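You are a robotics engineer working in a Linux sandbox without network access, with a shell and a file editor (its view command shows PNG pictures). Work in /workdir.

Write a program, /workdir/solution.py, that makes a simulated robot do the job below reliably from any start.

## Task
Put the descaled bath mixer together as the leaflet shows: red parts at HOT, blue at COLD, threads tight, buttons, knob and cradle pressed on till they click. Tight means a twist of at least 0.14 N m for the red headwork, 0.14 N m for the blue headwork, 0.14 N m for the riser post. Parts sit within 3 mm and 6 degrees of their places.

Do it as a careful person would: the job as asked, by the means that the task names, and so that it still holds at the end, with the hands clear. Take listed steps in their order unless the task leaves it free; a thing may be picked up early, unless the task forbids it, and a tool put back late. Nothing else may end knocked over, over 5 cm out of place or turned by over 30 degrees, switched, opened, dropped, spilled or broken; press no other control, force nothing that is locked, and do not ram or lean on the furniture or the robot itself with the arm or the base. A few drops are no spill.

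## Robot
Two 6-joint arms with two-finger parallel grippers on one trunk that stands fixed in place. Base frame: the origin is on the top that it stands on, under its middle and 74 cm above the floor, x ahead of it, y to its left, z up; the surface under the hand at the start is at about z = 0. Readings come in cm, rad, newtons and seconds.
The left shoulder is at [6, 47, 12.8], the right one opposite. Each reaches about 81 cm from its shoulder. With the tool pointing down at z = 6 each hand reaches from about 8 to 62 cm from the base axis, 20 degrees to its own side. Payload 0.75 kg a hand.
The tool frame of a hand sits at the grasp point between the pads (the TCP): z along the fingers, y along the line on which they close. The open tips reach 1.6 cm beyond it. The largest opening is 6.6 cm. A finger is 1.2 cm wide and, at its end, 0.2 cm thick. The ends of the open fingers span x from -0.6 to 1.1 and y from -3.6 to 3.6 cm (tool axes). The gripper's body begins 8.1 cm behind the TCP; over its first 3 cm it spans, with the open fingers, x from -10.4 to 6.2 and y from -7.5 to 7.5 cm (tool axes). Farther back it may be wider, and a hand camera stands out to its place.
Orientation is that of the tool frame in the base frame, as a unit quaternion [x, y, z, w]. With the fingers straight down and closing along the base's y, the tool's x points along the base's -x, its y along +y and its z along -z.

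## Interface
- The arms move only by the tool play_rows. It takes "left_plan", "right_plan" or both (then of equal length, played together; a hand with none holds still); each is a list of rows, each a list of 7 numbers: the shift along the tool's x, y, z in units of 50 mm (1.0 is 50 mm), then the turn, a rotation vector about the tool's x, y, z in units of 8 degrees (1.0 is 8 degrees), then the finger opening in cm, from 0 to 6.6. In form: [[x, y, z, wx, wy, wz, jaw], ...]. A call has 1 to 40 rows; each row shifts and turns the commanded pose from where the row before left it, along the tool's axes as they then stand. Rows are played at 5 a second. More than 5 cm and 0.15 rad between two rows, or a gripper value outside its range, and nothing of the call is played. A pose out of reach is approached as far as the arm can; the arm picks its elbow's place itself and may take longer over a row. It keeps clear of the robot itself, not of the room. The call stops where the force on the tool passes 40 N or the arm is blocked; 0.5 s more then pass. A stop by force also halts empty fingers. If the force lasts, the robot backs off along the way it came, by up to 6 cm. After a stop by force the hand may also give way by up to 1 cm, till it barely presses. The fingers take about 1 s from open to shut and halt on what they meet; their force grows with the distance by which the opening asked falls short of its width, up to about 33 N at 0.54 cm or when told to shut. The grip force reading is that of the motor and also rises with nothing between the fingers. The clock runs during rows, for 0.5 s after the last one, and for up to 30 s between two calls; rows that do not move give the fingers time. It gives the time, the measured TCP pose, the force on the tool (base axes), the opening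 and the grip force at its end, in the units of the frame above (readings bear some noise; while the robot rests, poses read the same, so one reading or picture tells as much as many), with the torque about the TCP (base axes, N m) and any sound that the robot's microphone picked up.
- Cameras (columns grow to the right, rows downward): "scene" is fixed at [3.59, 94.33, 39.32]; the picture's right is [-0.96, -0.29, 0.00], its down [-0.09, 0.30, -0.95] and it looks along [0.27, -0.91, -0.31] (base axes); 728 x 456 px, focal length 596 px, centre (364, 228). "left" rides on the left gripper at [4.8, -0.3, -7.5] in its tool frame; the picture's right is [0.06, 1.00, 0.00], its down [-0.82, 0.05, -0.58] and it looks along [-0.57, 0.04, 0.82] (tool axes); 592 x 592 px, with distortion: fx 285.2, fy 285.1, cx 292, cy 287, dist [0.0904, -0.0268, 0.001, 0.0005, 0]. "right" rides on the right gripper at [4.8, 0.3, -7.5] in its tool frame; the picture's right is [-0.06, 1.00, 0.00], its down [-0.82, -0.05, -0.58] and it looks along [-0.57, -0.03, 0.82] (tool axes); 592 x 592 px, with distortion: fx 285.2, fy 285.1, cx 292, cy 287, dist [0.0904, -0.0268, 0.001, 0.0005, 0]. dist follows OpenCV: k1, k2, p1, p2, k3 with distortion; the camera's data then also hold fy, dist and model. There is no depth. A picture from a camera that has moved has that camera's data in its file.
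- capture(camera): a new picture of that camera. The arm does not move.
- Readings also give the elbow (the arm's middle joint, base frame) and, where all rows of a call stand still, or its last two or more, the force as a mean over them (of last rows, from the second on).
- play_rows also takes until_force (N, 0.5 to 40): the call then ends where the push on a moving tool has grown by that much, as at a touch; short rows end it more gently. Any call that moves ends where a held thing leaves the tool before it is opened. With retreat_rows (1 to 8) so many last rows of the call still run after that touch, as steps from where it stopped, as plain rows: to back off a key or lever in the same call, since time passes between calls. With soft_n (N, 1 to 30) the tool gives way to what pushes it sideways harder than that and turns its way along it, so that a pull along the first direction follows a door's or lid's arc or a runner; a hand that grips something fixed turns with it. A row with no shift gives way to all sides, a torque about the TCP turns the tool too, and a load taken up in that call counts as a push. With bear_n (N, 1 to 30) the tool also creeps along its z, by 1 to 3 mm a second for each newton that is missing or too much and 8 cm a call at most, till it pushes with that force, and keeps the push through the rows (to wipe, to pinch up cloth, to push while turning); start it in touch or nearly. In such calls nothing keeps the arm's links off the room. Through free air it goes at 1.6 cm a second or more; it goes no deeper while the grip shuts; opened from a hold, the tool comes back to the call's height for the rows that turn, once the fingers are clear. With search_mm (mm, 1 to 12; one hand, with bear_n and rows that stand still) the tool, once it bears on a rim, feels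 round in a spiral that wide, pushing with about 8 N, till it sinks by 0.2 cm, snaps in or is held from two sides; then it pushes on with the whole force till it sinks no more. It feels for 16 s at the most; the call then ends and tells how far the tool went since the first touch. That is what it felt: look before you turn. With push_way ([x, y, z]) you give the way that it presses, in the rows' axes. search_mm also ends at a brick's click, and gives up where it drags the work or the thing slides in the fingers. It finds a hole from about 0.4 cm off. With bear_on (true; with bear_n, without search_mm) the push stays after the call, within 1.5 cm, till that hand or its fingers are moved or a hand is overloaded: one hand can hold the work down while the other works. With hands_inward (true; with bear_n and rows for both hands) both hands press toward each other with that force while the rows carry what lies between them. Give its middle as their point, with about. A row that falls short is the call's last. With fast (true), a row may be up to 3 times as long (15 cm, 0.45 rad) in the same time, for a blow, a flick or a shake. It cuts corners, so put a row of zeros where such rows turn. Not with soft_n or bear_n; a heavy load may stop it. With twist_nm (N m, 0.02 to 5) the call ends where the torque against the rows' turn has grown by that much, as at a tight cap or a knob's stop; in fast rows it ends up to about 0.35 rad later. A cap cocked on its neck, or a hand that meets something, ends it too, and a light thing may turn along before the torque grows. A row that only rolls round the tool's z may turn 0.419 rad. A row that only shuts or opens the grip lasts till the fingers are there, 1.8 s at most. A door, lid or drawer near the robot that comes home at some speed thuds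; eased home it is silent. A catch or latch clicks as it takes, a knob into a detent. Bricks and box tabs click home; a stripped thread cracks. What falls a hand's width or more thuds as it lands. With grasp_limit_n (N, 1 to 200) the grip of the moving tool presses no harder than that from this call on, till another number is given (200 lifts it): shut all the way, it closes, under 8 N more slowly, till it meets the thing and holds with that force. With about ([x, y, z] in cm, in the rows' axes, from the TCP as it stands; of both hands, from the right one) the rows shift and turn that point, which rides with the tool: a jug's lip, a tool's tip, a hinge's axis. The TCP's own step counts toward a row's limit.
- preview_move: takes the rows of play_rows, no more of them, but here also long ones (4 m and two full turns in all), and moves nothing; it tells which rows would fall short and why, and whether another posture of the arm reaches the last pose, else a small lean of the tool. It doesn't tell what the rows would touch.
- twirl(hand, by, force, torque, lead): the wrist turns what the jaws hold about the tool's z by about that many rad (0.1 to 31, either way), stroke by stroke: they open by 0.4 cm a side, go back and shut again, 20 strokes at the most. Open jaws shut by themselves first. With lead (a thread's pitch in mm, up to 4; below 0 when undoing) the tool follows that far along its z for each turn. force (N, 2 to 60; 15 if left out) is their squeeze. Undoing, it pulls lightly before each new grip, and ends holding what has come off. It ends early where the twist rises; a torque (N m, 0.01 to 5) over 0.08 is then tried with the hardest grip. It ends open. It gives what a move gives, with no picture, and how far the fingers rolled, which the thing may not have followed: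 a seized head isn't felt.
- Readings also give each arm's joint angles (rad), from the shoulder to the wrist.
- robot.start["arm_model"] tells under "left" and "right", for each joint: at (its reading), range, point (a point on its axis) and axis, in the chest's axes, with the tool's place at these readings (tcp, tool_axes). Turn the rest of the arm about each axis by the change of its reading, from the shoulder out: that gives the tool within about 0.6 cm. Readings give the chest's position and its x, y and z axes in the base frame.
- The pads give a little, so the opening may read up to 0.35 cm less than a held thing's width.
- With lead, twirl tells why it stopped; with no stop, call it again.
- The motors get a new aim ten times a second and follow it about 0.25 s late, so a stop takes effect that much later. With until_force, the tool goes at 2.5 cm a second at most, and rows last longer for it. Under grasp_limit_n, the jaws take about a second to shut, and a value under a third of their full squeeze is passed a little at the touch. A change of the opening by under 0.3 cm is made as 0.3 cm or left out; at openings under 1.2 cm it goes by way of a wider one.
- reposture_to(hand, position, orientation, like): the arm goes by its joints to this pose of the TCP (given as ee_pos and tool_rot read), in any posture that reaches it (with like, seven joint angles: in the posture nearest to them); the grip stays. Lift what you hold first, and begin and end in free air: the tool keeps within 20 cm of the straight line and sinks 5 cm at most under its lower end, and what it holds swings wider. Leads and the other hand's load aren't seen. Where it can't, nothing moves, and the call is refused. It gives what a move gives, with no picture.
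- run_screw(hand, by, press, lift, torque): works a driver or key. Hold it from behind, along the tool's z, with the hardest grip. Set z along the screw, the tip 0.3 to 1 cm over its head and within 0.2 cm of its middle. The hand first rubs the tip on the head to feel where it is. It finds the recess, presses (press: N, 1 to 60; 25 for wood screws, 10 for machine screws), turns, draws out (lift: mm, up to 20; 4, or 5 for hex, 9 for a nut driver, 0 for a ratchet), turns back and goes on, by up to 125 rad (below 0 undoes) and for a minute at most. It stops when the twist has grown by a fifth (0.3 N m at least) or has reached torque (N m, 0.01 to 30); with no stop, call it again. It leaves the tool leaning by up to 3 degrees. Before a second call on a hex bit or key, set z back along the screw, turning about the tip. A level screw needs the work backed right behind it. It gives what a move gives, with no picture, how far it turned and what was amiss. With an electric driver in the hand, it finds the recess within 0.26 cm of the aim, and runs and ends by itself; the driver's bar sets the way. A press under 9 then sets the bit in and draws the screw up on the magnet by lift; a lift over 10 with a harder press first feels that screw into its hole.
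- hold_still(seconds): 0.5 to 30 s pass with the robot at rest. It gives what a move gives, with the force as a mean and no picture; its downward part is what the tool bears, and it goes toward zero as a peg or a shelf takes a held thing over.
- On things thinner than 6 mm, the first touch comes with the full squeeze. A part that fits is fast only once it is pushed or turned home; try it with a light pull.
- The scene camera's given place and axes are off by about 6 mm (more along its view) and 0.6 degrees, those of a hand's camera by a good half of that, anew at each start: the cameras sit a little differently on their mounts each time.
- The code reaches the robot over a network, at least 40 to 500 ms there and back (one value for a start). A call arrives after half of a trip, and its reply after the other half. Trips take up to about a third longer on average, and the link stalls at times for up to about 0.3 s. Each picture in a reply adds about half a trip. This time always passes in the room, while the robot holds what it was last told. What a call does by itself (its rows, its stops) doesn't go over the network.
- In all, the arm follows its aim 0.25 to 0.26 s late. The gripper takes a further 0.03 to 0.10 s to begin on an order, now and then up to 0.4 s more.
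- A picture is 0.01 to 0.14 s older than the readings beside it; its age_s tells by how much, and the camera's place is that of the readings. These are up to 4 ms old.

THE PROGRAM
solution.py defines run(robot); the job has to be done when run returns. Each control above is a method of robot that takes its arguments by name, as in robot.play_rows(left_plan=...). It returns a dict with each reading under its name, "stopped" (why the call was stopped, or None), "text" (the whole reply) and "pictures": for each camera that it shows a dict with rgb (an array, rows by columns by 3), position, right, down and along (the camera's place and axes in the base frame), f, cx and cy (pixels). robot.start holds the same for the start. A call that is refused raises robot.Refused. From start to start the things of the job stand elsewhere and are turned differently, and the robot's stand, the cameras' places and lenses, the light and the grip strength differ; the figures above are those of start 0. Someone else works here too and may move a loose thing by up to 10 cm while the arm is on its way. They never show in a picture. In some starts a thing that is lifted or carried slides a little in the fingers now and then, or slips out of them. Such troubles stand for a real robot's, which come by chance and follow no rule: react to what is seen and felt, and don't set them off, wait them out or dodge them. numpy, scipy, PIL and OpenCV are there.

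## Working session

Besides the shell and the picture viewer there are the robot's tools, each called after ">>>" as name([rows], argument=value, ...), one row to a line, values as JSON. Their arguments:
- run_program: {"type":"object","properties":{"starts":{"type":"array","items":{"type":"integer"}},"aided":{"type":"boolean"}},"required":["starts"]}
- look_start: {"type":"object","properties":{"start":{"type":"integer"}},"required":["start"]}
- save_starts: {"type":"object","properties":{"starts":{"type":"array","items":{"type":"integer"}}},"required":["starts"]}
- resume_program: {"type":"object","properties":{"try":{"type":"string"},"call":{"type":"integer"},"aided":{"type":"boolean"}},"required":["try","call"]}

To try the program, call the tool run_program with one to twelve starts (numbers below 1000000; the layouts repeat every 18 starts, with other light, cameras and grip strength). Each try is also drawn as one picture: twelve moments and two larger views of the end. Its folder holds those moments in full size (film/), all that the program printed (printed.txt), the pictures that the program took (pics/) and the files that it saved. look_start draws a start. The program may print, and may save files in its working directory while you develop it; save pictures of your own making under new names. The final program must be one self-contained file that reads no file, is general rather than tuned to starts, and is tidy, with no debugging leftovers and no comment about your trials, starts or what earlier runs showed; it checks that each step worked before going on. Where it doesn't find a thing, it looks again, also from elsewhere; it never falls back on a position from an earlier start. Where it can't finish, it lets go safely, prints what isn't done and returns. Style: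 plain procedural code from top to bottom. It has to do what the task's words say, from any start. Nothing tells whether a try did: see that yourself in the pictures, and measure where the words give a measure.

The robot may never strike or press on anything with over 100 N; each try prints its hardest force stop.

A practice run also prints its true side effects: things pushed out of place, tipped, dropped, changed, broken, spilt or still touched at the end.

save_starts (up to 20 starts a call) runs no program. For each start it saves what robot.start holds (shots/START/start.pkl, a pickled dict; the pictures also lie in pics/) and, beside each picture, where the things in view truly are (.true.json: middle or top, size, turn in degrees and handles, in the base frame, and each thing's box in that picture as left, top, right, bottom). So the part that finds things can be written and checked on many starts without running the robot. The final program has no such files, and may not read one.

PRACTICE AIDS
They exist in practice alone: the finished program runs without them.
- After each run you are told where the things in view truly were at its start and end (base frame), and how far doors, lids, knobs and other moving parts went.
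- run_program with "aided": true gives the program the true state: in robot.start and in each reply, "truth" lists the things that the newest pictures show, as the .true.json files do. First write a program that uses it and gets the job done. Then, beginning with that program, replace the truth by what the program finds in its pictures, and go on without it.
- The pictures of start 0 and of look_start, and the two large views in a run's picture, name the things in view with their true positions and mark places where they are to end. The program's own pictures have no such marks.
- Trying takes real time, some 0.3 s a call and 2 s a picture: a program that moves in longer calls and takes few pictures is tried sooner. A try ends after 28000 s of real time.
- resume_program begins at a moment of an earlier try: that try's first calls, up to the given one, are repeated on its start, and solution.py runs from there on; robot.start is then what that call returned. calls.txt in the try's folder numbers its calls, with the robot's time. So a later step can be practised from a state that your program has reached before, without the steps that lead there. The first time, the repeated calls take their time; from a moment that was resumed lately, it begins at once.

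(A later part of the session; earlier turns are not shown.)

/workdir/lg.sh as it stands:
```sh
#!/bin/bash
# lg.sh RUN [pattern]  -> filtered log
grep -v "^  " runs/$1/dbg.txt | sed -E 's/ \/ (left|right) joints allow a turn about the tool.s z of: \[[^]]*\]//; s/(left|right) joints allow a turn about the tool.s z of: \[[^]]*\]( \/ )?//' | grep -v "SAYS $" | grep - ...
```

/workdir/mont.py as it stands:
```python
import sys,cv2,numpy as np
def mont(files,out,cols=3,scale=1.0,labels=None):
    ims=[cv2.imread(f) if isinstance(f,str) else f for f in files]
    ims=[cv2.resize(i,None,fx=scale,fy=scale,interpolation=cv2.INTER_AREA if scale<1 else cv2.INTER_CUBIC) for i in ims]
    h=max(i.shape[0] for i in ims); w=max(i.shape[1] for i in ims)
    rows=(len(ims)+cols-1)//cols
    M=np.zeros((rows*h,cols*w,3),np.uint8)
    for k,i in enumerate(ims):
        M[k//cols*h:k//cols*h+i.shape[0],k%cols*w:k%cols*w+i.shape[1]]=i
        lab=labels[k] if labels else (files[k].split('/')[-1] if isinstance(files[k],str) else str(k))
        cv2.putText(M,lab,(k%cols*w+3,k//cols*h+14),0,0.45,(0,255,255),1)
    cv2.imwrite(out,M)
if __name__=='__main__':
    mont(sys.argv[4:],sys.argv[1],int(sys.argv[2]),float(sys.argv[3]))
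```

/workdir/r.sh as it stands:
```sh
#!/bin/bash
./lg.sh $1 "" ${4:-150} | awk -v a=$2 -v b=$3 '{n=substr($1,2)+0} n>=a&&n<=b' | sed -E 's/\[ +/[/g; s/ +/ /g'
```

>>> run_program(starts=[216,217,218,219,220,221,222,223,224,225,226,227], aided=true)

```text
start 216: the program ran to its end; ended at 1348 s after 649 calls; force stops 0; side effects: none; picture: runs/022_start216/film.png
truly, at the start (base frame, cm): bath mixer body middle [33.8, 4.1, 4.6], turned -94.0 degrees; washer jumper middle [31.7, 36.3, 2.3], turned -176.0 degrees; bell shroud middle [47.2, 42.4, 2.0], turned -56.0 degrees; washer jumper middle [36.9, 40.8, 2.3], turned -4.0 degrees; bell shroud middle [42.0, 20.8, 2.2], turned 9.0 degrees; diverter piston middle [31.2, 25.8, 2.4], turned -102.0 degrees; cross handle middle [23.8, -20.8, 1.8], turned -171.0 degrees; cross handle middle [21.1, -31.8, 1.8], turned -76.0 degrees; shower handset middle [39.0, -26.5, 3.4], turned -94.0 degrees; red headwork middle [25.4, 43.2, 1.1], turned 128.0 degrees; red index button middle [26.2, 30.5, 1.5], turned 33.0 degrees; blue headwork middle [47.1, 34.9, 2.1], turned -25.0 degrees; blue index button middle [22.2, 12.6, 0.7], turned -145.0 degrees; diverter knob middle [35.9, 24.3, 1.9], turned 179.0 degrees; riser post middle [32.0, -19.4, 6.2], turned -94.0 degrees; handset cradle middle [31.2, -30.9, 3.1], turned -94.0 degrees
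truly, at the end (base frame, cm): bath mixer body middle [33.8, 4.1, 4.6], turned -94.0 degrees; bell shroud middle [36.9, 12.9, 10.1], turned -154.0 degrees; bell shroud middle [35.5, -5.1, 10.1], turned 25.0 degrees; cross handle middle [35.5, -5.0, 12.6], turned 176.0 degrees; cross handle middle [36.8, 12.9, 12.6], turned -6.0 degrees; shower handset middle [36.3, 5.4, 19.8], turned -94.0 degrees; red index button middle [36.8, 12.9, 14.3], turned 29.0 degrees; blue index button middle [35.5, -5.0, 14.3], turned -147.0 degrees; diverter knob middle [30.6, 4.3, 9.3], turned 176.0 degrees; riser post middle [36.2, 3.9, 13.6], turned -30.0 degrees; handset cradle middle [36.2, 3.9, 20.0], turned -94.0 degrees; valve parts board middle [35.6, 32.1, 1.0], turned -94.0 degrees; shower parts board middle [31.3, -25.5, 2.2], turned -94.0 degrees; yellow t-shirt middle [53.5, -40.5, 3.1], its own corners (two of the hem, then the upper outer ends) [[50.2, -41.4, 0.9], [52.7, -42.3, 0.1], [58.7, -49.5, 0.1], [51.4, -30.4, 0.2]], the middle of its top edge [58.0, -39.1, 0.2], 22% lying open

start 217: the program ran to its end; ended at 1386 s after 704 calls; force stops 0; side effects: none; picture: runs/022_start217/film.png
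truly, at the start (base frame, cm): bath mixer body middle [31.0, 1.8, 4.6], turned -80.0 degrees; washer jumper middle [28.9, 33.8, 2.3], turned -1.0 degrees; bell shroud middle [37.3, 31.7, 2.1], turned -161.0 degrees; washer jumper middle [12.0, 27.8, 0.6], turned -87.0 degrees; bell shroud middle [36.5, 22.8, 2.4], turned -154.0 degrees; diverter piston middle [29.2, 30.3, 2.4], turned -96.0 degrees; cross handle middle [28.7, -21.3, 1.8], turned -79.0 degrees; cross handle middle [25.7, -32.5, 1.3], turned -37.0 degrees; shower handset middle [43.9, -26.0, 3.4], turned -79.0 degrees; red headwork middle [25.2, 26.5, 2.1], turned 141.0 degrees; red index button middle [19.1, 25.6, 1.5], turned -80.0 degrees; blue headwork middle [33.8, 37.5, 2.1], turned -72.0 degrees; blue index button middle [21.7, 21.7, 1.5], turned 103.0 degrees; diverter knob middle [25.5, 22.0, 1.9], turned -80.0 degrees; riser post middle [35.5, -22.5, 2.1], turned 122.0 degrees; handset cradle middle [37.5, -32.3, 3.1], turned -79.0 degrees
truly, at the end (base frame, cm): bath mixer body middle [31.0, 1.8, 4.6], turned -80.0 degrees; bell shroud middle [34.9, -6.7, 10.1], turned 127.0 degrees; bell shroud middle [31.8, 11.0, 10.1], turned -128.0 degrees; cross handle middle [31.7, 11.1, 12.6], turned 99.0 degrees; cross handle middle [34.8, -6.7, 12.6], turned 10.0 degrees; shower handset middle [33.0, 3.5, 19.8], turned -80.0 degrees; red index button middle [31.7, 11.1, 14.3], turned -71.0 degrees; blue index button middle [34.9, -6.7, 14.3], turned -6.0 degrees; diverter knob middle [27.8, 1.2, 9.3], turned -125.0 degrees; riser post middle [33.3, 2.2, 13.6], turned -132.0 degrees; handset cradle middle [33.3, 2.2, 20.0], turned 100.0 degrees; valve parts board middle [26.0, 29.4, 1.0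], turned -80.0 degrees; shower parts board middle [35.9, -27.1, 2.2], turned -79.0 degrees; orange towel middle [48.4, 48.0, 2.5], its own corners [[47.3, 56.0, 0.5], [39.1, 44.4, 1.5], [58.2, 44.7, 0.3], [44.0, 53.4, 5.4]], 24% lying open

start 218: the program ran to its end; ended at 1076 s after 466 calls; force stops 1, the hardest at 40 N; side effects: none; picture: runs/022_start218/film.png
truly, at the start (base frame, cm): bath mixer body middle [27.8, -1.1, 4.6], turned 117.0 degrees; washer jumper middle [10.0, 22.6, 0.6], turned -71.0 degrees; bell shroud middle [20.6, 33.4, 2.4], turned -147.0 degrees; washer jumper middle [16.1, 25.6, 2.3], turned -76.0 degrees; bell shroud middle [23.4, 23.9, 2.4], turned 115.0 degrees; diverter piston middle [28.5, 35.2, 2.4], turned 140.0 degrees; cross handle middle [28.4, -25.8, 1.8], turned 162.0 degrees; cross handle middle [30.9, -39.4, 1.8], turned 155.0 degrees; shower handset middle [45.9, -29.8, 3.4], turned -76.0 degrees; red headwork middle [33.3, 33.6, 1.3], turned 40.0 degrees; red index button middle [13.7, 19.5, 1.1], turned -45.0 degrees; blue headwork middle [31.7, 25.5, 4.2], turned -76.0 degrees; blue index button middle [16.2, 14.4, 1.5], turned 90.0 degrees; diverter knob middle [24.1, 17.6, 1.9], turned -76.0 degrees; riser post middle [37.0, -25.3, 6.2], turned -76.0 degrees; handset cradle middle [39.9, -36.4, 3.1], turned -76.0 degrees
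truly, at the end (base frame, cm): bath mixer body middle [27.8, -1.2, 4.6], turned 117.0 degrees; bell shroud middle [21.6, 5.7, 10.1], turned -165.0 degrees; bell shroud middle [29.9, -10.4, 10.1], turned -173.0 degrees; diverter piston middle [25.7, -2.3, 8.8], turned 89.0 degrees; cross handle middle [34.8, -15.8, 1.0], turned 152.0 degrees; cross handle middle [29.9, -10.3, 12.6], turned -153.0 degrees; shower handset middle [46.0, -29.7, 3.4], turned -76.0 degrees; red headwork middle [29.8, -10.3, 11.1], turned -146.0 degrees; red index button middle [13.7, 19.4, 1.1], turned -46.0 degrees; blue headwork middle [21.7, 5.8, 11.1], turned -93.0 degrees; blue index button middle [16.3, 14.4, 1.5], turned 91.0 degrees; diverter knob middle [24.0, 17.8, 1.9], turned -75.0 degrees; riser post middle [37.2, -25.0, 6.2], turned -72.0 degrees; handset cradle middle [40.0, -36.4, 3.1], turned -76.0 degrees; valve parts board middle [23.9, 25.2, 1.0], turned -75.0 degrees; orange towel middle [45.0, 45.3, 2.5], its own corners [[43.3, 53.2, 0.5], [36.0, 41.0, 1.5], [55.0, 42.7, 0.3], [40.2, 50.3, 5.4]], 24% lying open
Not done (stopped in row 4 (right hand): the force on the tool passed its limit at 40 N (the readings are from after the stop); the commanded pose is now the measured one): handle, knob, red button, handle, blue button, handle, riser, cradle, handset

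start 219: the program ran to its end; ended at 1492 s after 707 calls; force stops 0; side effects: none; picture: runs/022_start219/film.png
truly, at the start (base frame, cm): bath mixer body middle [35.4, 1.7, 4.6], turned 105.0 degrees; washer jumper middle [12.2, 32.2, 1.7], turned 80.0 degrees; bell shroud middle [24.4, 35.1, 2.4], turned -75.0 degrees; washer jumper middle [28.1, 39.8, 2.3], turned 44.0 degrees; bell shroud middle [26.2, 28.3, 2.4], turned -75.0 degrees; diverter piston middle [32.4, 25.6, 2.4], turned -109.0 degrees; cross handle middle [32.5, -22.5, 1.8], turned -79.0 degrees; cross handle middle [34.1, -30.8, 1.8], turned -79.0 degrees; shower handset middle [47.7, -27.2, 3.4], turned -79.0 degrees; red headwork middle [17.9, 34.8, 2.1], turned -54.0 degrees; red index button middle [16.0, 25.7, 1.5], turned 135.0 degrees; blue headwork middle [33.1, 33.7, 1.8], turned -36.0 degrees; blue index button middle [20.2, 3.0, 0.7], turned -40.0 degrees; diverter knob middle [25.4, 22.2, 1.9], turned -75.0 degrees; riser post middle [39.1, -22.2, 6.2], turned -79.0 degrees; handset cradle middle [41.3, -33.5, 3.1], turned -79.0 degrees
truly, at the end (base frame, cm): bath mixer body middle [35.5, 1.8, 4.6], turned 105.0 degrees; bell shroud middle [31.0, 9.8, 10.1], turned -103.0 degrees; bell shroud middle [35.5, -7.6, 10.1], turned 174.0 degrees; cross handle middle [31.0, 9.8, 12.6], turned -75.0 degrees; cross handle middle [35.5, -7.6, 12.6], turned 14.0 degrees; shower handset middle [33.6, -0.1, 19.8], turned 105.0 degrees; red index button middle [35.5, -7.5, 14.3], turned -21.0 degrees; diverter knob middle [38.6, 2.6, 9.3], turned -36.0 degrees; riser post middle [33.2, 1.2, 13.6], turned 99.0 degrees; handset cradle middle [33.2, 1.2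, 20.0], turned -75.0 degrees; valve parts board middle [25.3, 29.6, 1.0], turned -75.0 degrees; orange towel middle [46.1, 50.0, 2.5], its own corners [[44.3, 57.9, 0.5], [37.1, 45.7, 1.5], [56.1, 47.5, 0.3], [41.3, 55.0, 5.4]], 24% lying open; shower parts board middle [39.9, -28.2, 2.2], turned -79.0 degrees

start 220: the program ran to its end; ended at 1408 s after 613 calls; force stops 0; side effects: none; picture: runs/022_start220/film.png
truly, at the start (base frame, cm): bath mixer body middle [33.4, 2.5, 4.6], turned -76.0 degrees; washer jumper middle [16.0, 35.3, 2.3], turned 5.0 degrees; bell shroud middle [27.6, 35.7, 2.4], turned 133.0 degrees; washer jumper middle [16.3, 31.8, 2.3], turned 141.0 degrees; bell shroud middle [27.6, 28.3, 2.4], turned -76.0 degrees; diverter piston middle [32.3, 23.6, 2.4], turned -76.0 degrees; cross handle middle [30.8, -16.9, 1.8], turned 0.0 degrees; cross handle middle [36.0, -35.3, 1.8], turned 21.0 degrees; shower handset middle [48.2, -25.3, 3.4], turned -76.0 degrees; red headwork middle [34.8, 34.6, 2.1], turned -8.0 degrees; red index button middle [16.2, 24.3, 1.1], turned -92.0 degrees; blue headwork middle [35.6, 26.0, 2.1], turned -171.0 degrees; blue index button middle [17.5, 19.8, 1.1], turned 12.0 degrees; diverter knob middle [26.6, 22.2, 1.9], turned -76.0 degrees; riser post middle [39.3, -20.8, 6.2], turned -76.0 degrees; handset cradle middle [42.1, -31.9, 3.1], turned -76.0 degrees
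truly, at the end (base frame, cm): bath mixer body middle [33.3, 2.4, 4.6], turned -76.0 degrees; bell shroud middle [37.7, -5.9, 10.1], turned 17.0 degrees; bell shroud middle [33.5, 11.7, 10.1], turned -90.0 degrees; cross handle middle [37.7, -5.8, 12.6], turned 14.0 degrees; cross handle middle [33.5, 11.7, 12.6], turned -165.0 degrees; shower handset middle [35.2, 4.2, 19.8], turned -76.0 degrees; red index button middle [33.5, 11.7, 14.3], turned 27.0 degrees; blue index button middle [37.7, -5.8, 14.3], turned 116.0 degrees; diverter knob middle [30.1, 1.6, 9.3], turned -126.0 degrees; riser post middle [35.6, 3.0, 13.6], turned -46.0 degrees; handset cradle middle [35.6, 3.0, 20.0], turned -76.0 degrees; valve parts board middle [26.6, 29.6, 1.0], turned -76.0 degrees; orange towel middle [47.7, 49.8, 2.5], its own corners [[46.1, 57.6, 0.5], [38.7, 45.6, 1.5], [57.7, 47.1, 0.3], [43.0, 54.8, 5.4]], 24% lying open; shower parts board middle [40.6, -26.7, 2.2], turned -76.0 degrees

start 221: the program ran to its end; ended at 1257 s after 626 calls; force stops 0; side effects: none; picture: runs/022_start221/film.png
truly, at the start (base frame, cm): bath mixer body middle [33.0, 1.3, 4.6], turned -95.0 degrees; washer jumper middle [26.0, 37.7, 2.3], turned -26.0 degrees; bell shroud middle [34.9, 39.0, 2.4], turned -179.0 degrees; washer jumper middle [34.3, 33.3, 2.3], turned -47.0 degrees; bell shroud middle [35.7, 27.6, 2.4], turned -95.0 degrees; diverter piston middle [41.2, 19.9, 2.4], turned 96.0 degrees; cross handle middle [24.7, -21.1, 1.8], turned -95.0 degrees; cross handle middle [18.2, -33.5, 1.1], turned -65.0 degrees; shower handset middle [38.0, -29.8, 3.4], turned -95.0 degrees; red headwork middle [40.8, 37.3, 2.1], turned -23.0 degrees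; red index button middle [22.8, 22.0, 0.7], turned 101.0 degrees; blue headwork middle [26.0, 31.3, 2.1], turned -142.0 degrees; blue index button middle [22.5, 12.7, 0.7], turned 72.0 degrees; diverter knob middle [32.9, 22.2, 1.9], turned -95.0 degrees; riser post middle [33.1, -16.2, 2.6], turned -41.0 degrees; handset cradle middle [30.2, -34.1, 3.1], turned -95.0 degrees
truly, at the end (base frame, cm): bath mixer body middle [32.5, 1.7, 4.6], turned -96.0 degrees; bell shroud middle [33.9, -7.5, 10.1], turned -148.0 degrees; bell shroud middle [35.9, 10.4, 10.1], turned -104.0 degrees; cross handle middle [35.8, 10.4, 12.6], turned -6.0 degrees; cross handle middle [33.9, -7.5, 12.6], turned -7.0 degrees; shower handset middle [35.0, 2.8, 19.8], turned -96.0 degrees; red index button middle [35.8, 10.4, 14.3], turned 60.0 degrees; blue index button middle [33.8, -7.5, 14.3], turned 58.0 degrees; diverter knob middle [29.3, 2.1, 9.3], turned -122.0 degrees; riser post middle [34.8, 1.5, 13.6], turned -148.0 degrees; handset cradle middle [34.8, 1.5, 20.0], turned -95.0 degrees; shower parts board middle [30.4, -28.7, 2.2], turned -95.0 degrees; valve parts board middle [35.2, 29.2, 1.0], turned -95.0 degrees; yellow t-shirt middle [52.0, -43.5, 3.1], its own corners (two of the hem, then the upper outer ends) [[48.8, -44.4, 0.9], [51.3, -45.3, 0.1], [57.2, -52.6, 0.1], [50.1, -33.4, 0.2]], the middle of its top edge [56.6, -42.2, 0.2], 22% lying open

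start 222: the program ran to its end; ended at 2086 s after 809 calls; force stops 0; side effects: none; picture: runs/022_start222/film.png
truly, at the start (base frame, cm): bath mixer body middle [24.8, 1.1, 4.6], turned -165.0 degrees; washer jumper middle [22.4, 39.4, 0.6], turned 8.0 degrees; bell shroud middle [31.3, 28.8, 2.4], turned -156.0 degrees; washer jumper middle [25.4, 31.5, 2.3], turned 158.0 degrees; bell shroud middle [18.2, 28.6, 2.1], turned 39.0 degrees; diverter piston middle [38.3, 25.9, 2.4], turned -162.0 degrees; cross handle middle [24.1, -24.5, 1.8], turned 0.0 degrees; cross handle middle [21.4, -34.0, 1.8], turned 100.0 degrees; shower handset middle [37.6, -32.9, 3.4], turned -90.0 degrees; red headwork middle [37.4, 31.7, 4.2], turned -90.0 degrees; red index button middle [23.1, 22.2, 1.5], turned 134.0 degrees; blue headwork middle [38.2, 18.9, 2.1], turned 53.0 degrees; blue index button middle [17.9, 16.8, 1.0], turned 88.0 degrees; diverter knob middle [28.1, 19.0, 1.9], turned -90.0 degrees; riser post middle [30.0, -26.4, 6.2], turned -90.0 degrees; handset cradle middle [30.1, -37.9, 3.1], turned -90.0 degrees
truly, at the end (base frame, cm): bath mixer body middle [24.8, 1.3, 4.6], turned -164.0 degrees; bell shroud middle [34.1, 1.6, 10.1], turned -130.0 degrees; bell shroud middle [16.8, -3.3, 10.1], turned 67.0 degrees; cross handle middle [16.8, -3.3, 12.6], turned -74.0 degrees; cross handle middle [34.1, 1.5, 12.6], turned -164.0 degrees; shower handset middle [27.0, -0.5, 19.8], turned -163.0 degrees; red index button middle [34.1, 1.5, 14.3], turned -175.0 degrees; blue index button middle [16.8, -3.3, 14.3], turned 108.0 degrees; diverter knob middle [23.9, 4.5, 9.3], turned -112.0 degrees; riser post middle [25.4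, -0.9, 13.6], turned -68.0 degrees; handset cradle middle [25.4, -0.9, 20.0], turned -163.0 degrees; shower parts board middle [29.9, -32.4, 2.2], turned -90.0 degrees; valve parts board middle [29.9, 26.3, 1.0], turned -90.0 degrees; yellow t-shirt middle [52.4, -44.9, 3.1], its own corners (two of the hem, then the upper outer ends) [[49.3, -46.1, 0.9], [51.8, -46.7, 0.1], [58.3, -53.5, 0.1], [49.7, -34.9, 0.2]], the middle of its top edge [56.8, -43.3, 0.2], 22% lying open; orange towel middle [55.3, 40.6, 2.5], its own corners [[55.6, 48.6, 0.5], [45.5, 38.7, 1.5], [64.3, 35.5, 0.3], [51.9, 46.6, 5.4]], 24% lying open

start 223: the program ran to its end; ended at 1237 s after 574 calls; force stops 0; side effects: none; picture: runs/022_start223/film.png
truly, at the start (base frame, cm): bath mixer body middle [35.9, -2.9, 4.6], turned -82.0 degrees; washer jumper middle [33.0, 28.4, 2.3], turned -173.0 degrees; bell shroud middle [36.9, 36.8, 2.1], turned 97.0 degrees; washer jumper middle [21.6, 26.1, 2.3], turned -149.0 degrees; bell shroud middle [38.4, 30.1, 2.4], turned 131.0 degrees; diverter piston middle [18.2, 32.6, 0.8], turned 100.0 degrees; cross handle middle [34.0, -20.7, 1.4], turned -84.0 degrees; cross handle middle [33.2, -35.3, 1.8], turned -87.0 degrees; shower handset middle [47.2, -33.6, 3.4], turned -87.0 degrees; red headwork middle [41.3, 19.9, 2.1], turned 120.0 degrees; red index button middle [25.1, 21.4, 1.5], turned -82.0 degrees; blue headwork middle [25.8, 32.3, 2.1], turned 98.0 degrees; blue index button middle [21.5, 8.7, 0.7], turned -112.0 degrees; diverter knob middle [32.1, 19.7, 1.9], turned 26.0 degrees; riser post middle [30.2, -29.7, 1.8], turned -167.0 degrees; handset cradle middle [39.9, -38.9, 3.1], turned -87.0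 degrees
truly, at the end (base frame, cm): bath mixer body middle [35.9, -2.7, 4.6], turned -82.0 degrees; bell shroud middle [39.5, -11.4, 10.1], turned -65.0 degrees; bell shroud middle [36.9, 6.6, 10.1], turned -110.0 degrees; diverter piston middle [38.3, -2.4, 8.8], turned 85.0 degrees; cross handle middle [39.5, -11.3, 12.6], turned -172.0 degrees; cross handle middle [36.9, 6.5, 12.6], turned 97.0 degrees; shower handset middle [38.0, -0.8, 19.8], turned -82.0 degrees; red index button middle [36.9, 6.5, 14.3], turned -31.0 degrees; blue index button middle [39.5, -11.3, 14.3], turned -145.0 degrees; diverter knob middle [32.7, -3.2, 9.3], turned 163.0 degrees; riser post middle [38.2, -2.4, 13.6], turned 144.0 degrees; handset cradle middle [38.2, -2.4, 20.0], turned -81.0 degrees; shower parts board middle [39.2, -33.5, 2.2], turned -88.0 degrees; valve parts board middle [32.2, 24.9, 1.0], turned -82.0 degrees; orange towel middle [55.4, 42.5, 2.5], its own corners [[54.6, 50.6, 0.5], [45.9, 39.4, 1.5], [65.0, 38.8, 0.3], [51.2, 48.1, 5.4]], 24% lying open

start 224: the program ran to its end; ended at 1187 s after 603 calls; force stops 0; side effects: none; picture: runs/022_start224/film.png
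truly, at the start (base frame, cm): bath mixer body middle [27.7, 4.2, 4.6], turned -16.0 degrees; washer jumper middle [40.4, 42.4, 2.3], turned -74.0 degrees; bell shroud middle [26.9, 45.2, 2.0], turned -53.0 degrees; washer jumper middle [36.4, 36.5, 2.3], turned -147.0 degrees; bell shroud middle [34.0, 32.0, 2.4], turned -93.0 degrees; diverter piston middle [39.9, 28.8, 2.4], turned 132.0 degrees; cross handle middle [22.7, -15.3, 1.8], turned -100.0 degrees; cross handle middle [21.2, -23.6, 1.8], turned -100.0 degrees; shower handset middle [35.1, -25.2, 3.4], turned -100.0 degrees; red headwork middle [45.2, 39.9, 2.1], turned 33.0 degrees; red index button middle [27.4, 29.9, 1.5], turned -73.0 degrees; blue headwork middle [22.3, 35.3, 2.1], turned 175.0 degrees; diverter knob middle [31.2, 26.4, 1.9], turned -93.0 degrees; riser post middle [28.9, -17.4, 6.2], turned -100.0 degrees; handset cradle middle [26.8, -28.7, 3.1], turned -100.0 degrees; valve parts board middle [33.5, 33.5, 1.0], turned -93.0 degrees
truly, at the end (base frame, cm): bath mixer body middle [27.7, 4.6, 4.6], turned -15.0 degrees; bell shroud middle [37.0, 4.5, 10.1], turned 143.0 degrees; bell shroud middle [19.6, 9.2, 10.1], turned -131.0 degrees; cross handle middle [19.6, 9.1, 12.6], turned 75.0 degrees; cross handle middle [37.0, 4.5, 12.6], turned -14.0 degrees; shower handset middle [26.9, 7.2, 19.8], turned -16.0 degrees; red index button middle [19.6, 9.1, 14.3], turned -110.0 degrees; blue index button middle [37.0, 4.5, 14.3], turned 21.0 degrees; diverter knob middle [26.8, 1.4, 9.3], turned -126.0 degrees; riser post middle [28.3, 6.8, 13.6], turned -99.0 degrees; handset cradle middle [28.3, 6.8, 20.0], turned -16.0 degrees; valve parts board middle [33.5, 33.5, 1.0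], turned -93.0 degrees; shower parts board middle [27.7, -23.4, 2.2], turned -101.0 degrees; yellow t-shirt middle [51.8, -38.9, 3.1], its own corners (two of the hem, then the upper outer ends) [[48.6, -39.8, 0.9], [51.1, -40.6, 0.1], [57.1, -47.8, 0.1], [49.7, -28.7, 0.2]], the middle of its top edge [56.3, -37.5, 0.2], 22% lying open; orange towel middle [59.6, 46.3, 2.4], its own corners [[60.5, 54.4, 0.6], [49.8, 45.0, 1.5], [68.4, 40.8, 0.3], [56.7, 52.6, 5.3]], 24% lying open

start 225: the program ran to its end; ended at 1381 s after 642 calls; force stops 0; side effects: none; picture: runs/022_start225/film.png
truly, at the start (base frame, cm): bath mixer body middle [30.3, 2.1, 4.6], turned -85.0 degrees; washer jumper middle [36.3, 31.6, 2.3], turned -98.0 degrees; bell shroud middle [17.4, 37.1, 2.4], turned -29.0 degrees; washer jumper middle [23.3, 37.1, 2.3], turned -65.0 degrees; bell shroud middle [25.8, 21.9, 2.4], turned -87.0 degrees; diverter piston middle [29.1, 30.0, 2.4], turned -69.0 degrees; cross handle middle [24.2, -21.5, 1.8], turned 13.0 degrees; cross handle middle [25.2, -30.1, 1.8], turned 2.0 degrees; shower handset middle [40.5, -27.7, 3.4], turned -85.0 degrees; red headwork middle [37.8, 37.6, 2.1], turned -18.0 degrees; red index button middle [20.5, 26.8, 1.5], turned -85.0 degrees; blue headwork middle [37.0, 24.2, 2.1], turned -166.0 degrees; blue index button middle [20.2, 21.7, 1.5], turned -31.0 degrees; diverter knob middle [31.8, 17.5, 1.0], turned -167.0 degrees; riser post middle [33.0, -16.6, 1.7], turned -33.0 degrees; handset cradle middle [33.5, -33.3, 3.1], turned -85.0 degrees
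truly, at the end (base frame, cm): bath mixer body middle [30.3, 2.0, 4.6], turned -85.0 degrees; bell shroud middle [33.4, -6.8, 10.1], turned 161.0 degrees; bell shroud middle [31.8, 11.1, 10.1], turned -105.0 degrees; cross handle middle [31.8, 11.2, 12.6], turned 94.0 degrees; cross handle middle [33.4, -6.8, 12.6], turned 3.0 degrees; shower handset middle [32.4, 3.7, 19.8], turned -85.0 degrees; red index button middle [31.8, 11.2, 14.3], turned -83.0 degrees; blue index button middle [33.4, -6.7, 14.3], turned -141.0 degrees; diverter knob middle [27.0, 1.8, 9.3], turned 21.0 degrees; riser post middle [32.6, 2.3, 13.6], turned -127.0 degrees; handset cradle middle [32.6, 2.3, 20.0], turned -85.0 degrees; valve parts board middle [27.8, 30.0, 1.0], turned -85.0 degrees; shower parts board middle [32.6, -27.9, 2.2], turned -86.0 degrees; orange towel middle [51.7, 46.5, 2.5], its own corners [[51.3, 54.6, 0.5], [42.2, 43.8, 1.5], [61.2, 42.3, 0.3], [47.8, 52.3, 5.4]], 24% lying open; yellow t-shirt middle [56.7, -38.9, 3.1], its own corners (two of the hem, then the upper outer ends) [[53.6, -40.3, 0.9], [56.2, -40.7, 0.1], [63.3, -46.9, 0.1], [53.1, -29.2, 0.2]], the middle of its top edge [60.9, -36.8, 0.2], 22% lying open

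start 226: the program ran to its end; ended at 1489 s after 639 calls; force stops 0; side effects: none; picture: runs/022_start226/film.png
truly, at the start (base frame, cm): bath mixer body middle [30.8, 3.5, 4.6], turned -76.0 degrees; washer jumper middle [21.7, 27.7, 2.3], turned -9.0 degrees; bell shroud middle [23.1, 36.1, 2.4], turned -76.0 degrees; washer jumper middle [9.0, 33.1, 0.6], turned 164.0 degrees; bell shroud middle [28.6, 43.4, 2.1], turned 4.0 degrees; diverter piston middle [29.8, 28.8, 2.4], turned 166.0 degrees; cross handle middle [29.8, -20.1, 1.8], turned -83.0 degrees; cross handle middle [29.1, -32.1, 1.8], turned -114.0 degrees; shower handset middle [44.6, -25.9, 3.4], turned -83.0 degrees; red headwork middle [33.0, 33.1, 2.1], turned -58.0 degrees; red index button middle [17.2, 26.4, 1.5], turned -76.0 degrees; blue headwork middle [34.0, 25.0, 2.1], turned -63.0 degrees; blue index button middle [19.4, 19.5, 1.5], turned 21.0 degrees; diverter knob middle [28.9, 22.9, 1.9], turned 122.0 degrees; riser post middle [36.4, -20.3, 6.2], turned -83.0 degrees; handset cradle middle [37.8, -31.7, 3.1], turned -83.0 degrees
truly, at the end (base frame, cm): bath mixer body middle [30.7, 3.5, 4.6], turned -76.0 degrees; bell shroud middle [30.8, 12.8, 10.1], turned -103.0 degrees; bell shroud middle [35.2, -4.8, 10.1], turned -168.0 degrees; cross handle middle [35.1, -4.7, 12.6], turned -76.0 degrees; cross handle middle [30.8, 12.7, 12.6], turned 14.0 degrees; shower handset middle [32.6, 5.5, 19.8], turned -76.0 degrees; red index button middle [30.8, 12.8, 14.3], turned -82.0 degrees; blue index button middle [35.2, -4.7, 14.3], turned -114.0 degrees; diverter knob middle [27.6, 2.7, 9.3], turned 7.0 degrees; riser post middle [33.0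, 4.0, 13.6], turned -87.0 degrees; handset cradle middle [33.0, 4.0, 20.0], turned -77.0 degrees; valve parts board middle [23.9, 30.7, 1.0], turned -75.0 degrees; orange towel middle [44.9, 50.9, 2.5], its own corners [[43.2, 58.8, 0.5], [35.8, 46.7, 1.5], [54.9, 48.3, 0.3], [40.1, 55.9, 5.4]], 24% lying open; shower parts board middle [36.9, -26.3, 2.2], turned -83.0 degrees

start 227: the program ran to its end; ended at 1419 s after 644 calls; force stops 0; side effects: none; picture: runs/022_start227/film.png
truly, at the start (base frame, cm): bath mixer body middle [25.8, 0.8, 4.6], turned -90.0 degrees; washer jumper middle [30.5, 36.8, 2.3], turned 128.0 degrees; bell shroud middle [24.2, 40.5, 2.0], turned 26.0 degrees; washer jumper middle [29.1, 29.9, 2.3], turned 138.0 degrees; bell shroud middle [41.3, 31.9, 2.4], turned 98.0 degrees; diverter piston middle [35.3, 20.6, 2.4], turned -121.0 degrees; cross handle middle [20.7, -24.5, 1.8], turned -91.0 degrees; cross handle middle [17.7, -33.6, 1.8], turned 127.0 degrees; shower handset middle [35.6, -29.9, 3.4], turned -96.0 degrees; red headwork middle [35.8, 39.5, 2.1], turned 127.0 degrees; red index button middle [24.9, 28.8, 1.5], turned 110.0 degrees; blue headwork middle [40.3, 21.3, 2.1], turned -140.0 degrees; blue index button middle [23.8, 19.2, 1.1], turned 121.0 degrees; diverter knob middle [32.0, 22.2, 1.9], turned -96.0 degrees; riser post middle [29.2, -23.3, 2.1], turned 95.0 degrees; handset cradle middle [27.6, -34.0, 3.1], turned -96.0 degrees
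truly, at the end (base frame, cm): bath mixer body middle [25.4, 1.4, 4.6], turned -89.0 degrees; bell shroud middle [27.9, -7.7, 10.1], turned 143.0 degrees; bell shroud middle [27.6, 10.3, 10.1], turned 37.0 degrees; cross handle middle [27.9, -7.7, 12.6], turned -180.0 degrees; cross handle middle [27.6, 10.3, 12.6], turned -89.0 degrees; shower handset middle [27.7, 3.0, 19.8], turned -89.0 degrees; red index button middle [27.6, 10.4, 14.3], turned 83.0 degrees; blue index button middle [27.9, -7.6, 14.3], turned 40.0 degrees; diverter knob middle [22.1, 1.3, 9.3], turned -139.0 degrees; riser post middle [27.7, 1.4, 13.6], turned 162.0 degrees; handset cradle middle [27.7, 1.4, 20.0], turned -88.0 degrees; shower parts board middle [27.9, -28.6, 2.2], turned -97.0 degrees; valve parts board middle [34.6, 29.2, 1.0], turned -96.0 degrees; yellow t-shirt middle [49.1, -44.1, 3.1], its own corners (two of the hem, then the upper outer ends) [[45.9, -44.9, 0.9], [48.3, -45.8, 0.1], [54.0, -53.3, 0.1], [47.6, -33.8, 0.2]], the middle of its top edge [53.7, -42.9, 0.2], 22% lying open
```

```bash
cd /workdir; du -sh runs/022_start218 runs/022_start218/pics; df -h . | tail -1; ./lg.sh 022_start218 "PLAN|SETBACK|FOUND|SHOVE|DONE|stopped" 170 | tail -60
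```

```text
854M	runs/022_start218
/dev/vda        252G   51G   31G  63% /
[134 305s] PLAN red headwork 3.78 red headwork direct left (1, 0.35, -90) [33.81 33.25  1.32]
[194 428s] stopped stopped in row 9 (right hand): the torque grew by the amount asked; the commanded pose is now the measured one
[204 439s] DONE 4 None
[204 439s] PLAN blue headwork 0.0611 blue headwork direct left (1, 0, 0) [32.   25.31  4.2 ]
[257 542s] stopped stopped in row 36 (left hand): the torque grew by the amount asked; the commanded pose is now the measured one
[272 558s] DONE 5 None
[272 558s] PLAN shroud 0.997 shroud direct left (0, 0, -30) [23.76 23.73  2.35]
[293 592s] DONE 6 None
[293 592s] PLAN shroud 0.0734 shroud direct left (0, 0, 0) [20.99 33.2   2.35]
[313 626s] DONE 7 None
[313 626s] PLAN handle 0.46 handle direct right (0, 0, 0) [ 31.06 -39.47   1.8 ]
[334 664s] DONE 8 None
[334 664s] PLAN handle 1.57 handle direct right (0, 0.35, -10) [ 28.57 -25.88   1.8 ]
[341 678s] stopped stopped in row 8 (right hand): the held thing left the tool; the commanded pose is now the measured one
[341 678s] SETBACK stopped in row 8 (right hand): the held thing left the tool; the commanded pose is now the measured one
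[350 693s] FOUND handle [ 34.99 -15.93   1.53] 178 0.688
[350 693s] PLAN handle 33.3 handle relay right (3, 0, -70) [ 34.99 -15.93   1.53]
[355 721s] SETBACK something is in the fingers' way
[356 722s] PLAN handle 35.5 handle relay right (3, 0.35, -70) [ 35.01 -15.87   1.53]
[360 738s] SETBACK something is in the fingers' way
[362 741s] PLAN handle 36.7 handle relay right (3, 0, -70) [ 35.02 -15.88   1.53]
[366 755s] SETBACK something is in the fingers' way
[367 757s] PLAN handle 38.2 handle relay right (3, 0.35, -70) [ 34.99 -15.88   1.54]
[371 772s] SETBACK something is in the fingers' way
[373 775s] PLAN handle 39.7 handle relay right (3, 0.35, -70) [ 35.04 -15.9    1.54]
[377 790s] SETBACK something is in the fingers' way
[379 793s] PLAN handle 41.5 handle relay right (3, 0.35, -70) [ 34.99 -15.92   1.54]
[383 808s] SETBACK something is in the fingers' way
[385 811s] PLAN handle 42.1 handle relay right (3, 0.35, -70) [ 35.03 -15.9    1.53]
[389 826s] SETBACK something is in the fingers' way
[390 828s] PLAN handle 45.9 handle relay right (3, 0.35, -70) [ 35.02 -15.91   1.52]
[394 842s] SETBACK something is in the fingers' way
[395 844s] PLAN handle 45.3 handle relay right (3, 0.35, -70) [ 34.99 -15.93   1.53]
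[399 859s] SETBACK something is in the fingers' way
[400 861s] PLAN handle 47.8 handle relay right (3, 0, -70) [ 35.07 -15.9    1.53]
[404 875s] SETBACK something is in the fingers' way
[405 877s] PLAN handle 49.6 handle relay right (3, 0.35, -70) [ 35.02 -15.91   1.53]
[409 893s] SETBACK something is in the fingers' way
[410 894s] PLAN handle 50.2 handle relay right (3, 0, -70) [ 34.99 -15.87   1.53]
[414 909s] SETBACK something is in the fingers' way
[415 911s] PLAN handle 50.8 handle relay right (3, 0.35, -70) [ 34.97 -15.89   1.53]
[419 926s] SETBACK something is in the fingers' way
[420 928s] PLAN handle 53.2 handle relay right (3, 0, -70) [ 35.01 -15.9    1.53]
[424 943s] SETBACK something is in the fingers' way
[426 946s] PLAN handle 54.9 handle relay right (3, 0.35, -70) [ 35.01 -15.9    1.53]
[430 960s] SETBACK something is in the fingers' way
[431 962s] PLAN handle 56 handle relay right (3, 0.35, -70) [ 35.03 -15.9    1.54]
[435 977s] SETBACK something is in the fingers' way
[436 979s] PLAN handle 59.5 handle relay right (3, 0.35, -70) [ 35.04 -15.89   1.53]
[440 994s] SETBACK something is in the fingers' way
[441 995s] PLAN handle 60.6 handle relay right (3, 0.35, -70) [ 35.05 -15.9    1.54]
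[445 1011s] SETBACK something is in the fingers' way
[447 1014s] PLAN handle 60.4 handle relay right (3, 0.35, -70) [ 35.02 -15.91   1.53]
[451 1029s] SETBACK something is in the fingers' way
[453 1032s] PLAN handle 61.4 handle relay right (3, 0.35, -70) [ 35.03 -15.91   1.54]
[457 1047s] SETBACK something is in the fingers' way
[459 1050s] PLAN handle 62.7 handle relay right (3, 0.35, -70) [ 35.02 -15.92   1.53]
[463 1067s] stopped stopped in row 4 (right hand): the force on the tool passed its limit at 40 N (the readings are from after the stop); the commanded pose is now the me
[463 1067s] SETBACK stopped in row 4 (right hand): the force on the tool passed its limit at 40 N (the readings are from after the stop); the commanded pose is now the me
[463 1067s] DONE 8 stopped in row 4 (right hand): the force on the tool passed its limit at 40 N (the readings are from after the stop); the commanded pose is now the mea
```

```bash
cd /workdir && rm -rf runs/00[7-9]*/pics runs/01*/pics runs/02*/pics; df -h . | tail -1; ./r.sh 022_start218 334 372 200; ls runs/022_start218/im03[45]* | head -40; python3 mont.py a 3 0.75 runs/022_start218/im0353_r.png runs/022_start218/im0355_r.png runs/022_start218/im0355_s.png
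```

```text
/dev/vda        252G   48G   35G  59% /
[334 664s] TRUE seated handle [-9.06 -0.04 11.6 ] tilt 0 yaw 90 mixer [27.8, -1.2, 4.6] 117
[334 664s] mixer [0.03 -0.11 -0.44 -0.12 -0.13 0.06] 0.662
[334 664s] part handle [-0.31 0.93 1.2 -0.52 0.96 0.65] [0.66 1. 1. ]
[334 664s] seat? [0.1 -0.01 0.12] [1.1 0.57]
[334 664s] DONE 8 None
[334 664s] PLAN handle 1.57 handle direct right (0, 0.35, -10) [28.57 -25.88 1.8 ]
[336 669s] part handle [0.65 0.37 0.1 0.45 -0.44 0.57] [0.64 1. 1. ]
[336 669s] TRUE take handle [-22.19 8.33 0.8 ] tilt 0 yaw 45 mixer [27.8, -1.2, 4.6] 117
[338 672s] at part [0.52 0.57 -0.19] [1.4 0.8 2.4]
[339 673s] opening 2.21
[341 678s] stopped stopped in row 8 (right hand): the held thing left the tool; the commanded pose is now the measured one
[341 678s] SETBACK stopped in row 8 (right hand): the held thing left the tool; the commanded pose is now the measured one
[350 693s] AGAIN handle 4 [0.81 0.32 -4.17] [0.29 0.68 4. ]
[350 693s] FOUND handle [34.99 -15.93 1.53] 178 0.688
[350 693s] PLAN handle 33.3 handle relay right (3, 0, -70) [34.99 -15.93 1.53]
[353 717s] part handle [0.86 0.61 0.03 0.24 3.24 -0.06] [0.66 1. 1. ]
[353 717s] TRUE take handle [-16.19 -1.91 0. ] tilt 0 yaw 35 mixer [27.8, -1.2, 4.6] 117
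[355 721s] at part [8.19 5.92 18.72] [-0.7 -0.6 21.3]
[355 721s] SETBACK something is in the fingers' way
[356 722s] PLAN handle 35.5 handle relay right (3, 0.35, -70) [35.01 -15.87 1.53]
[358 734s] part handle [-0.48 -0.1 0.01 -0.14 -3.05 0.45] [0.66 1. 1. ]
[358 734s] TRUE take handle [-16.19 -1.91 0. ] tilt 0 yaw 35 mixer [27.8, -1.2, 4.6] 117
[360 738s] at part [6.06 4.66 12.85] [-0.9 -0.7 18.2]
[360 738s] SETBACK something is in the fingers' way
[362 741s] PLAN handle 36.7 handle relay right (3, 0, -70) [35.02 -15.88 1.53]
[364 752s] part handle [0.25 0.21 0.03 -0.98 2.61 -0.72] [0.64 1. 1. ]
[364 752s] TRUE take handle [-16.19 -1.91 0. ] tilt 0 yaw 35 mixer [27.8, -1.2, 4.6] 117
[366 755s] at part [7.72 6.04 15.45] [-1.3 -1. 20.4]
[366 755s] SETBACK something is in the fingers' way
[367 757s] PLAN handle 38.2 handle relay right (3, 0.35, -70) [34.99 -15.88 1.54]
[369 769s] part handle [-0.03 -0.4 0.02 1.07 -2.21 0.46] [0.65 1. 1. ]
[369 769s] TRUE take handle [-16.19 -1.91 0. ] tilt 0 yaw 35 mixer [27.8, -1.2, 4.6] 117
[371 772s] at part [5.28 4.66 13.75] [-2.2 -0.4 19.1]
[371 772s] SETBACK something is in the fingers' way
runs/022_start218/im0344_r.png
runs/022_start218/im0346_r.png
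runs/022_start218/im0348_r.png
runs/022_start218/im0350_r.png
runs/022_start218/im0353_r.png
runs/022_start218/im0358_r.png[ WARN:0@0.012] global loadsave.cpp:275 findDecoder imread_('runs/022_start218/im0355_r.png'): can't open/read file: check file path/integrity
[ WARN:0@0.012] global loadsave.cpp:275 findDecoder imread_('runs/022_start218/im0355_s.png'): can't open/read file: check file path/integrity
Traceback (most recent call last):
  File "/workdir/mont.py", line 14, in <module>
    mont(sys.argv[4:],sys.argv[1],int(sys.argv[2]),float(sys.argv[3]))
    ~~~~^^^^^^^^^^^^^^^^^^^^^^^^^^^^^^^^^^^^^^^^^^^^^^^^^^^^^^^^^^^^^^
  File "/workdir/mont.py", line 4, in mont
    ims=[cv2.resize(i,None,fx=scale,fy=scale,interpolation=cv2.INTER_AREA if scale<1 else cv2.INTER_CUBIC) for i in ims]
         ~~~~~~~~~~^^^^^^^^^^^^^^^^^^^^^^^^^^^^^^^^^^^^^^^^^^^^^^^^^^^^^^^^^^^^^^^^^^^^^^^^^^^^^^^^^^^^^^^
cv2.error: OpenCV(4.12.0) /io/opencv/modules/imgproc/src/resize.cpp:4208: error: (-215:Assertion failed) !ssize.empty() in function 'resize'
```

View /workdir/v/a.png

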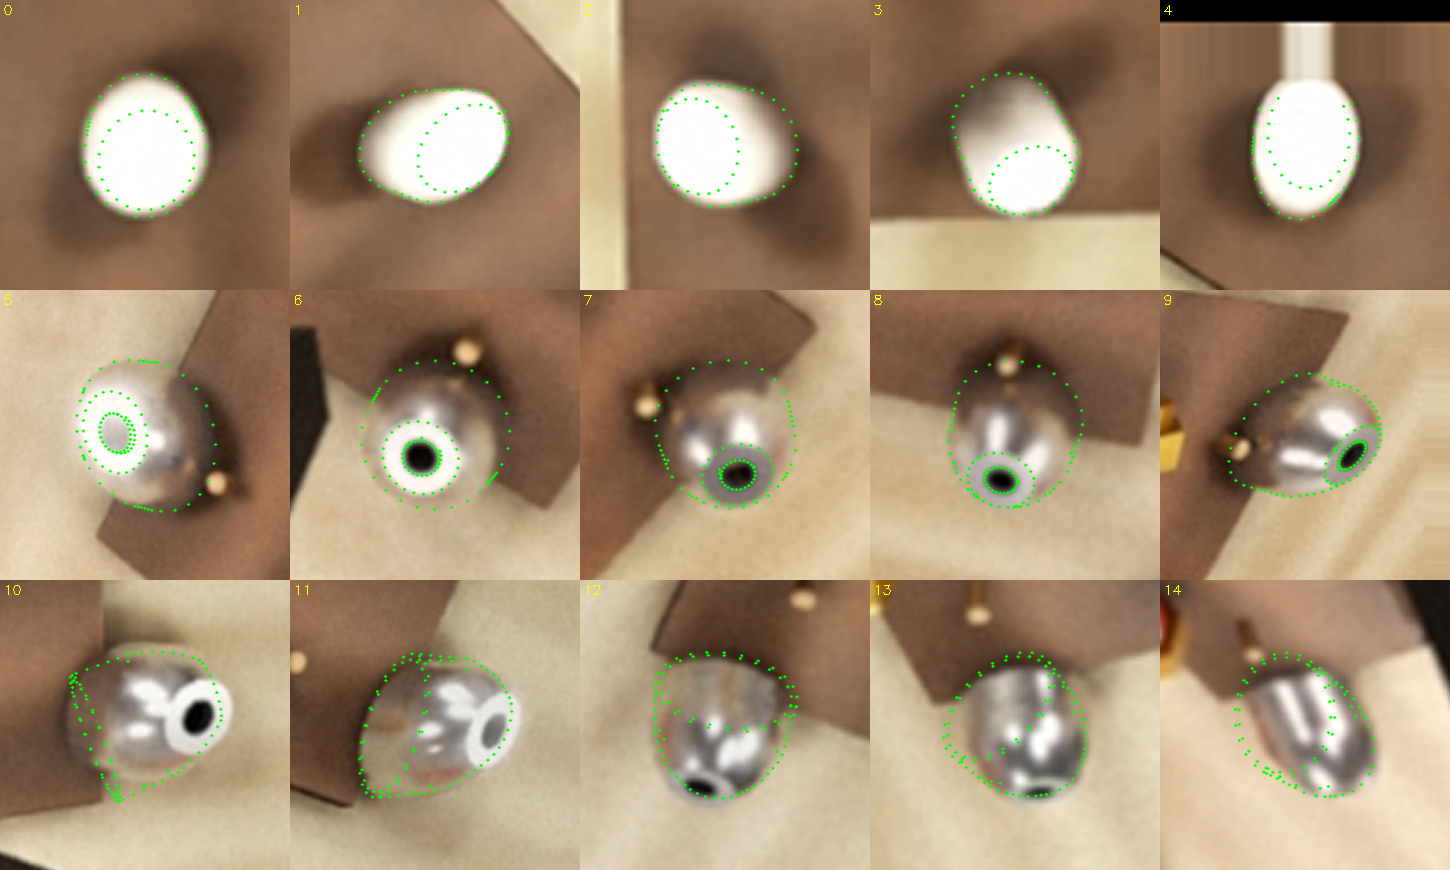

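```bash
cd /workdir && ls runs/022_start218/film | head -20; du -sh runs/022_start218/* | sort -h | tail -4; sed -n '/^def overlap/,$p' src/p6_find.py
```

```text
00_0s.png
01_28s.png
02_68s.png
03_123s.png
04_166s.png
05_248s.png
06_348s.png
07_430s.png
08_542s.png
09_673s.png
10_957s.png
11_1076s.png
18M	runs/022_start218/state0440.pkl
18M	runs/022_start218/state0445.pkl
18M	runs/022_start218/state0451.pkl
18M	runs/022_start218/state0457.pkl
def overlap(a, b):
    if (a["kind"] in SLABS) != (b["kind"] in SLABS) and "mixer" not in (a["kind"], b["kind"]):
        return False
    small, large = sorted((a, b), key=lambda thing: thing["shape"]["areas"].sum())
    return np.median(cKDTree(points_of(large)).query(points_of(small)[::5])[0]) < (3 if "mat" in a["kind"] else 0.55)


def find(kinds, views, low, high, least=0.42):
    """Looks for one thing of each kind listed and adds those found to THINGS; gives the kinds not found."""
    wanted, guesses = list(kinds), []

    def accept(thing, match):
        taken = any(overlap(thing, other) for other in THINGS)
        dbg("guess", thing["kind"], middle_of(thing), thing["match"], np.array(thing["detail"]), taken, level=3)  #DEV
        if thing["kind"] in wanted and thing["match"] > match and not taken:
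            wanted.remove(thing["kind"])
            THINGS.append(right_way_round(settle(thing, views, [0.3] * 3 + [0.15] * 3, (0.2, 0.1), 10), views))

    for places, sure in ((2, 0.6), (5, 0.58), (20, 0.55), (60, 0.5)):
        if not wanted:
            break
        views = [behind(view, [thing for thing in THINGS if thing["kind"] in KINDS]) for view in views]
        volume, plane = gather_evidence([behind(view, THINGS) for view in views], low, high)
        for kind in sorted(set(wanted), key=lambda kind: (-KINDS[kind][0]["areas"].sum(), kind)):
            tilt = 0.02 if kind in SLABS else 0.25
            manner = views, [0.6] * 3 + [tilt, tilt, 0.2], (0.7, 0.35, 0.15), 5
            for _, poses in zip(range(places + wanted.count(kind)), likely_poses(kind, volume, plane)):
                best = likeliest(settle(new_thing(kind, pose), *manner) for pose in poses)
                if best["match"] > 0.3:
                    raised = [shifted(pose, 0.5 * UP) for pose in poses if best["match"] < sure]
                    best = likeliest([best] + [settle(new_thing(kind, pose), *manner) for pose in tipped_poses(best) + raised])
                guesses.append(best)
                accept(best, sure)
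                if kind not in wanted:
                    break
    for thing in sorted(guesses, key=lambda thing: -thing["match"]):
        accept(thing, least)
    return wanted


def level_world(views):
    """Corrects the calibrated frame so that the mats and the board lie at height zero."""
    feet = np.vstack([carry(thing["pose"], vec((-7, 0, 0), (7, 0, 0))) for thing in THINGS if thing["kind"] in SLABS])
    firm = np.vstack([np.c_[feet[:, :2], np.ones(len(feet))], 5 * EYE[:2]])
    a, b, c = np.linalg.lstsq(firm, np.r_[feet[:, 2], 0, 0], rcond=None)[0]
    dbg("level", a, b, c, feet[:, 2] - firm[:-2] @ vec(a, b, c))  #DEV
    JOB["level"] = -c * UP, swing(unit(vec(-a, -b, 1)), UP)
    for thing in THINGS:
        thing["pose"] = chain(JOB["level"], thing["pose"])
    for view in views:
        view["camera"] = chain(JOB["level"], view["camera"])
    JOB["cloud"] = carry(JOB["level"], JOB["cloud"])
```

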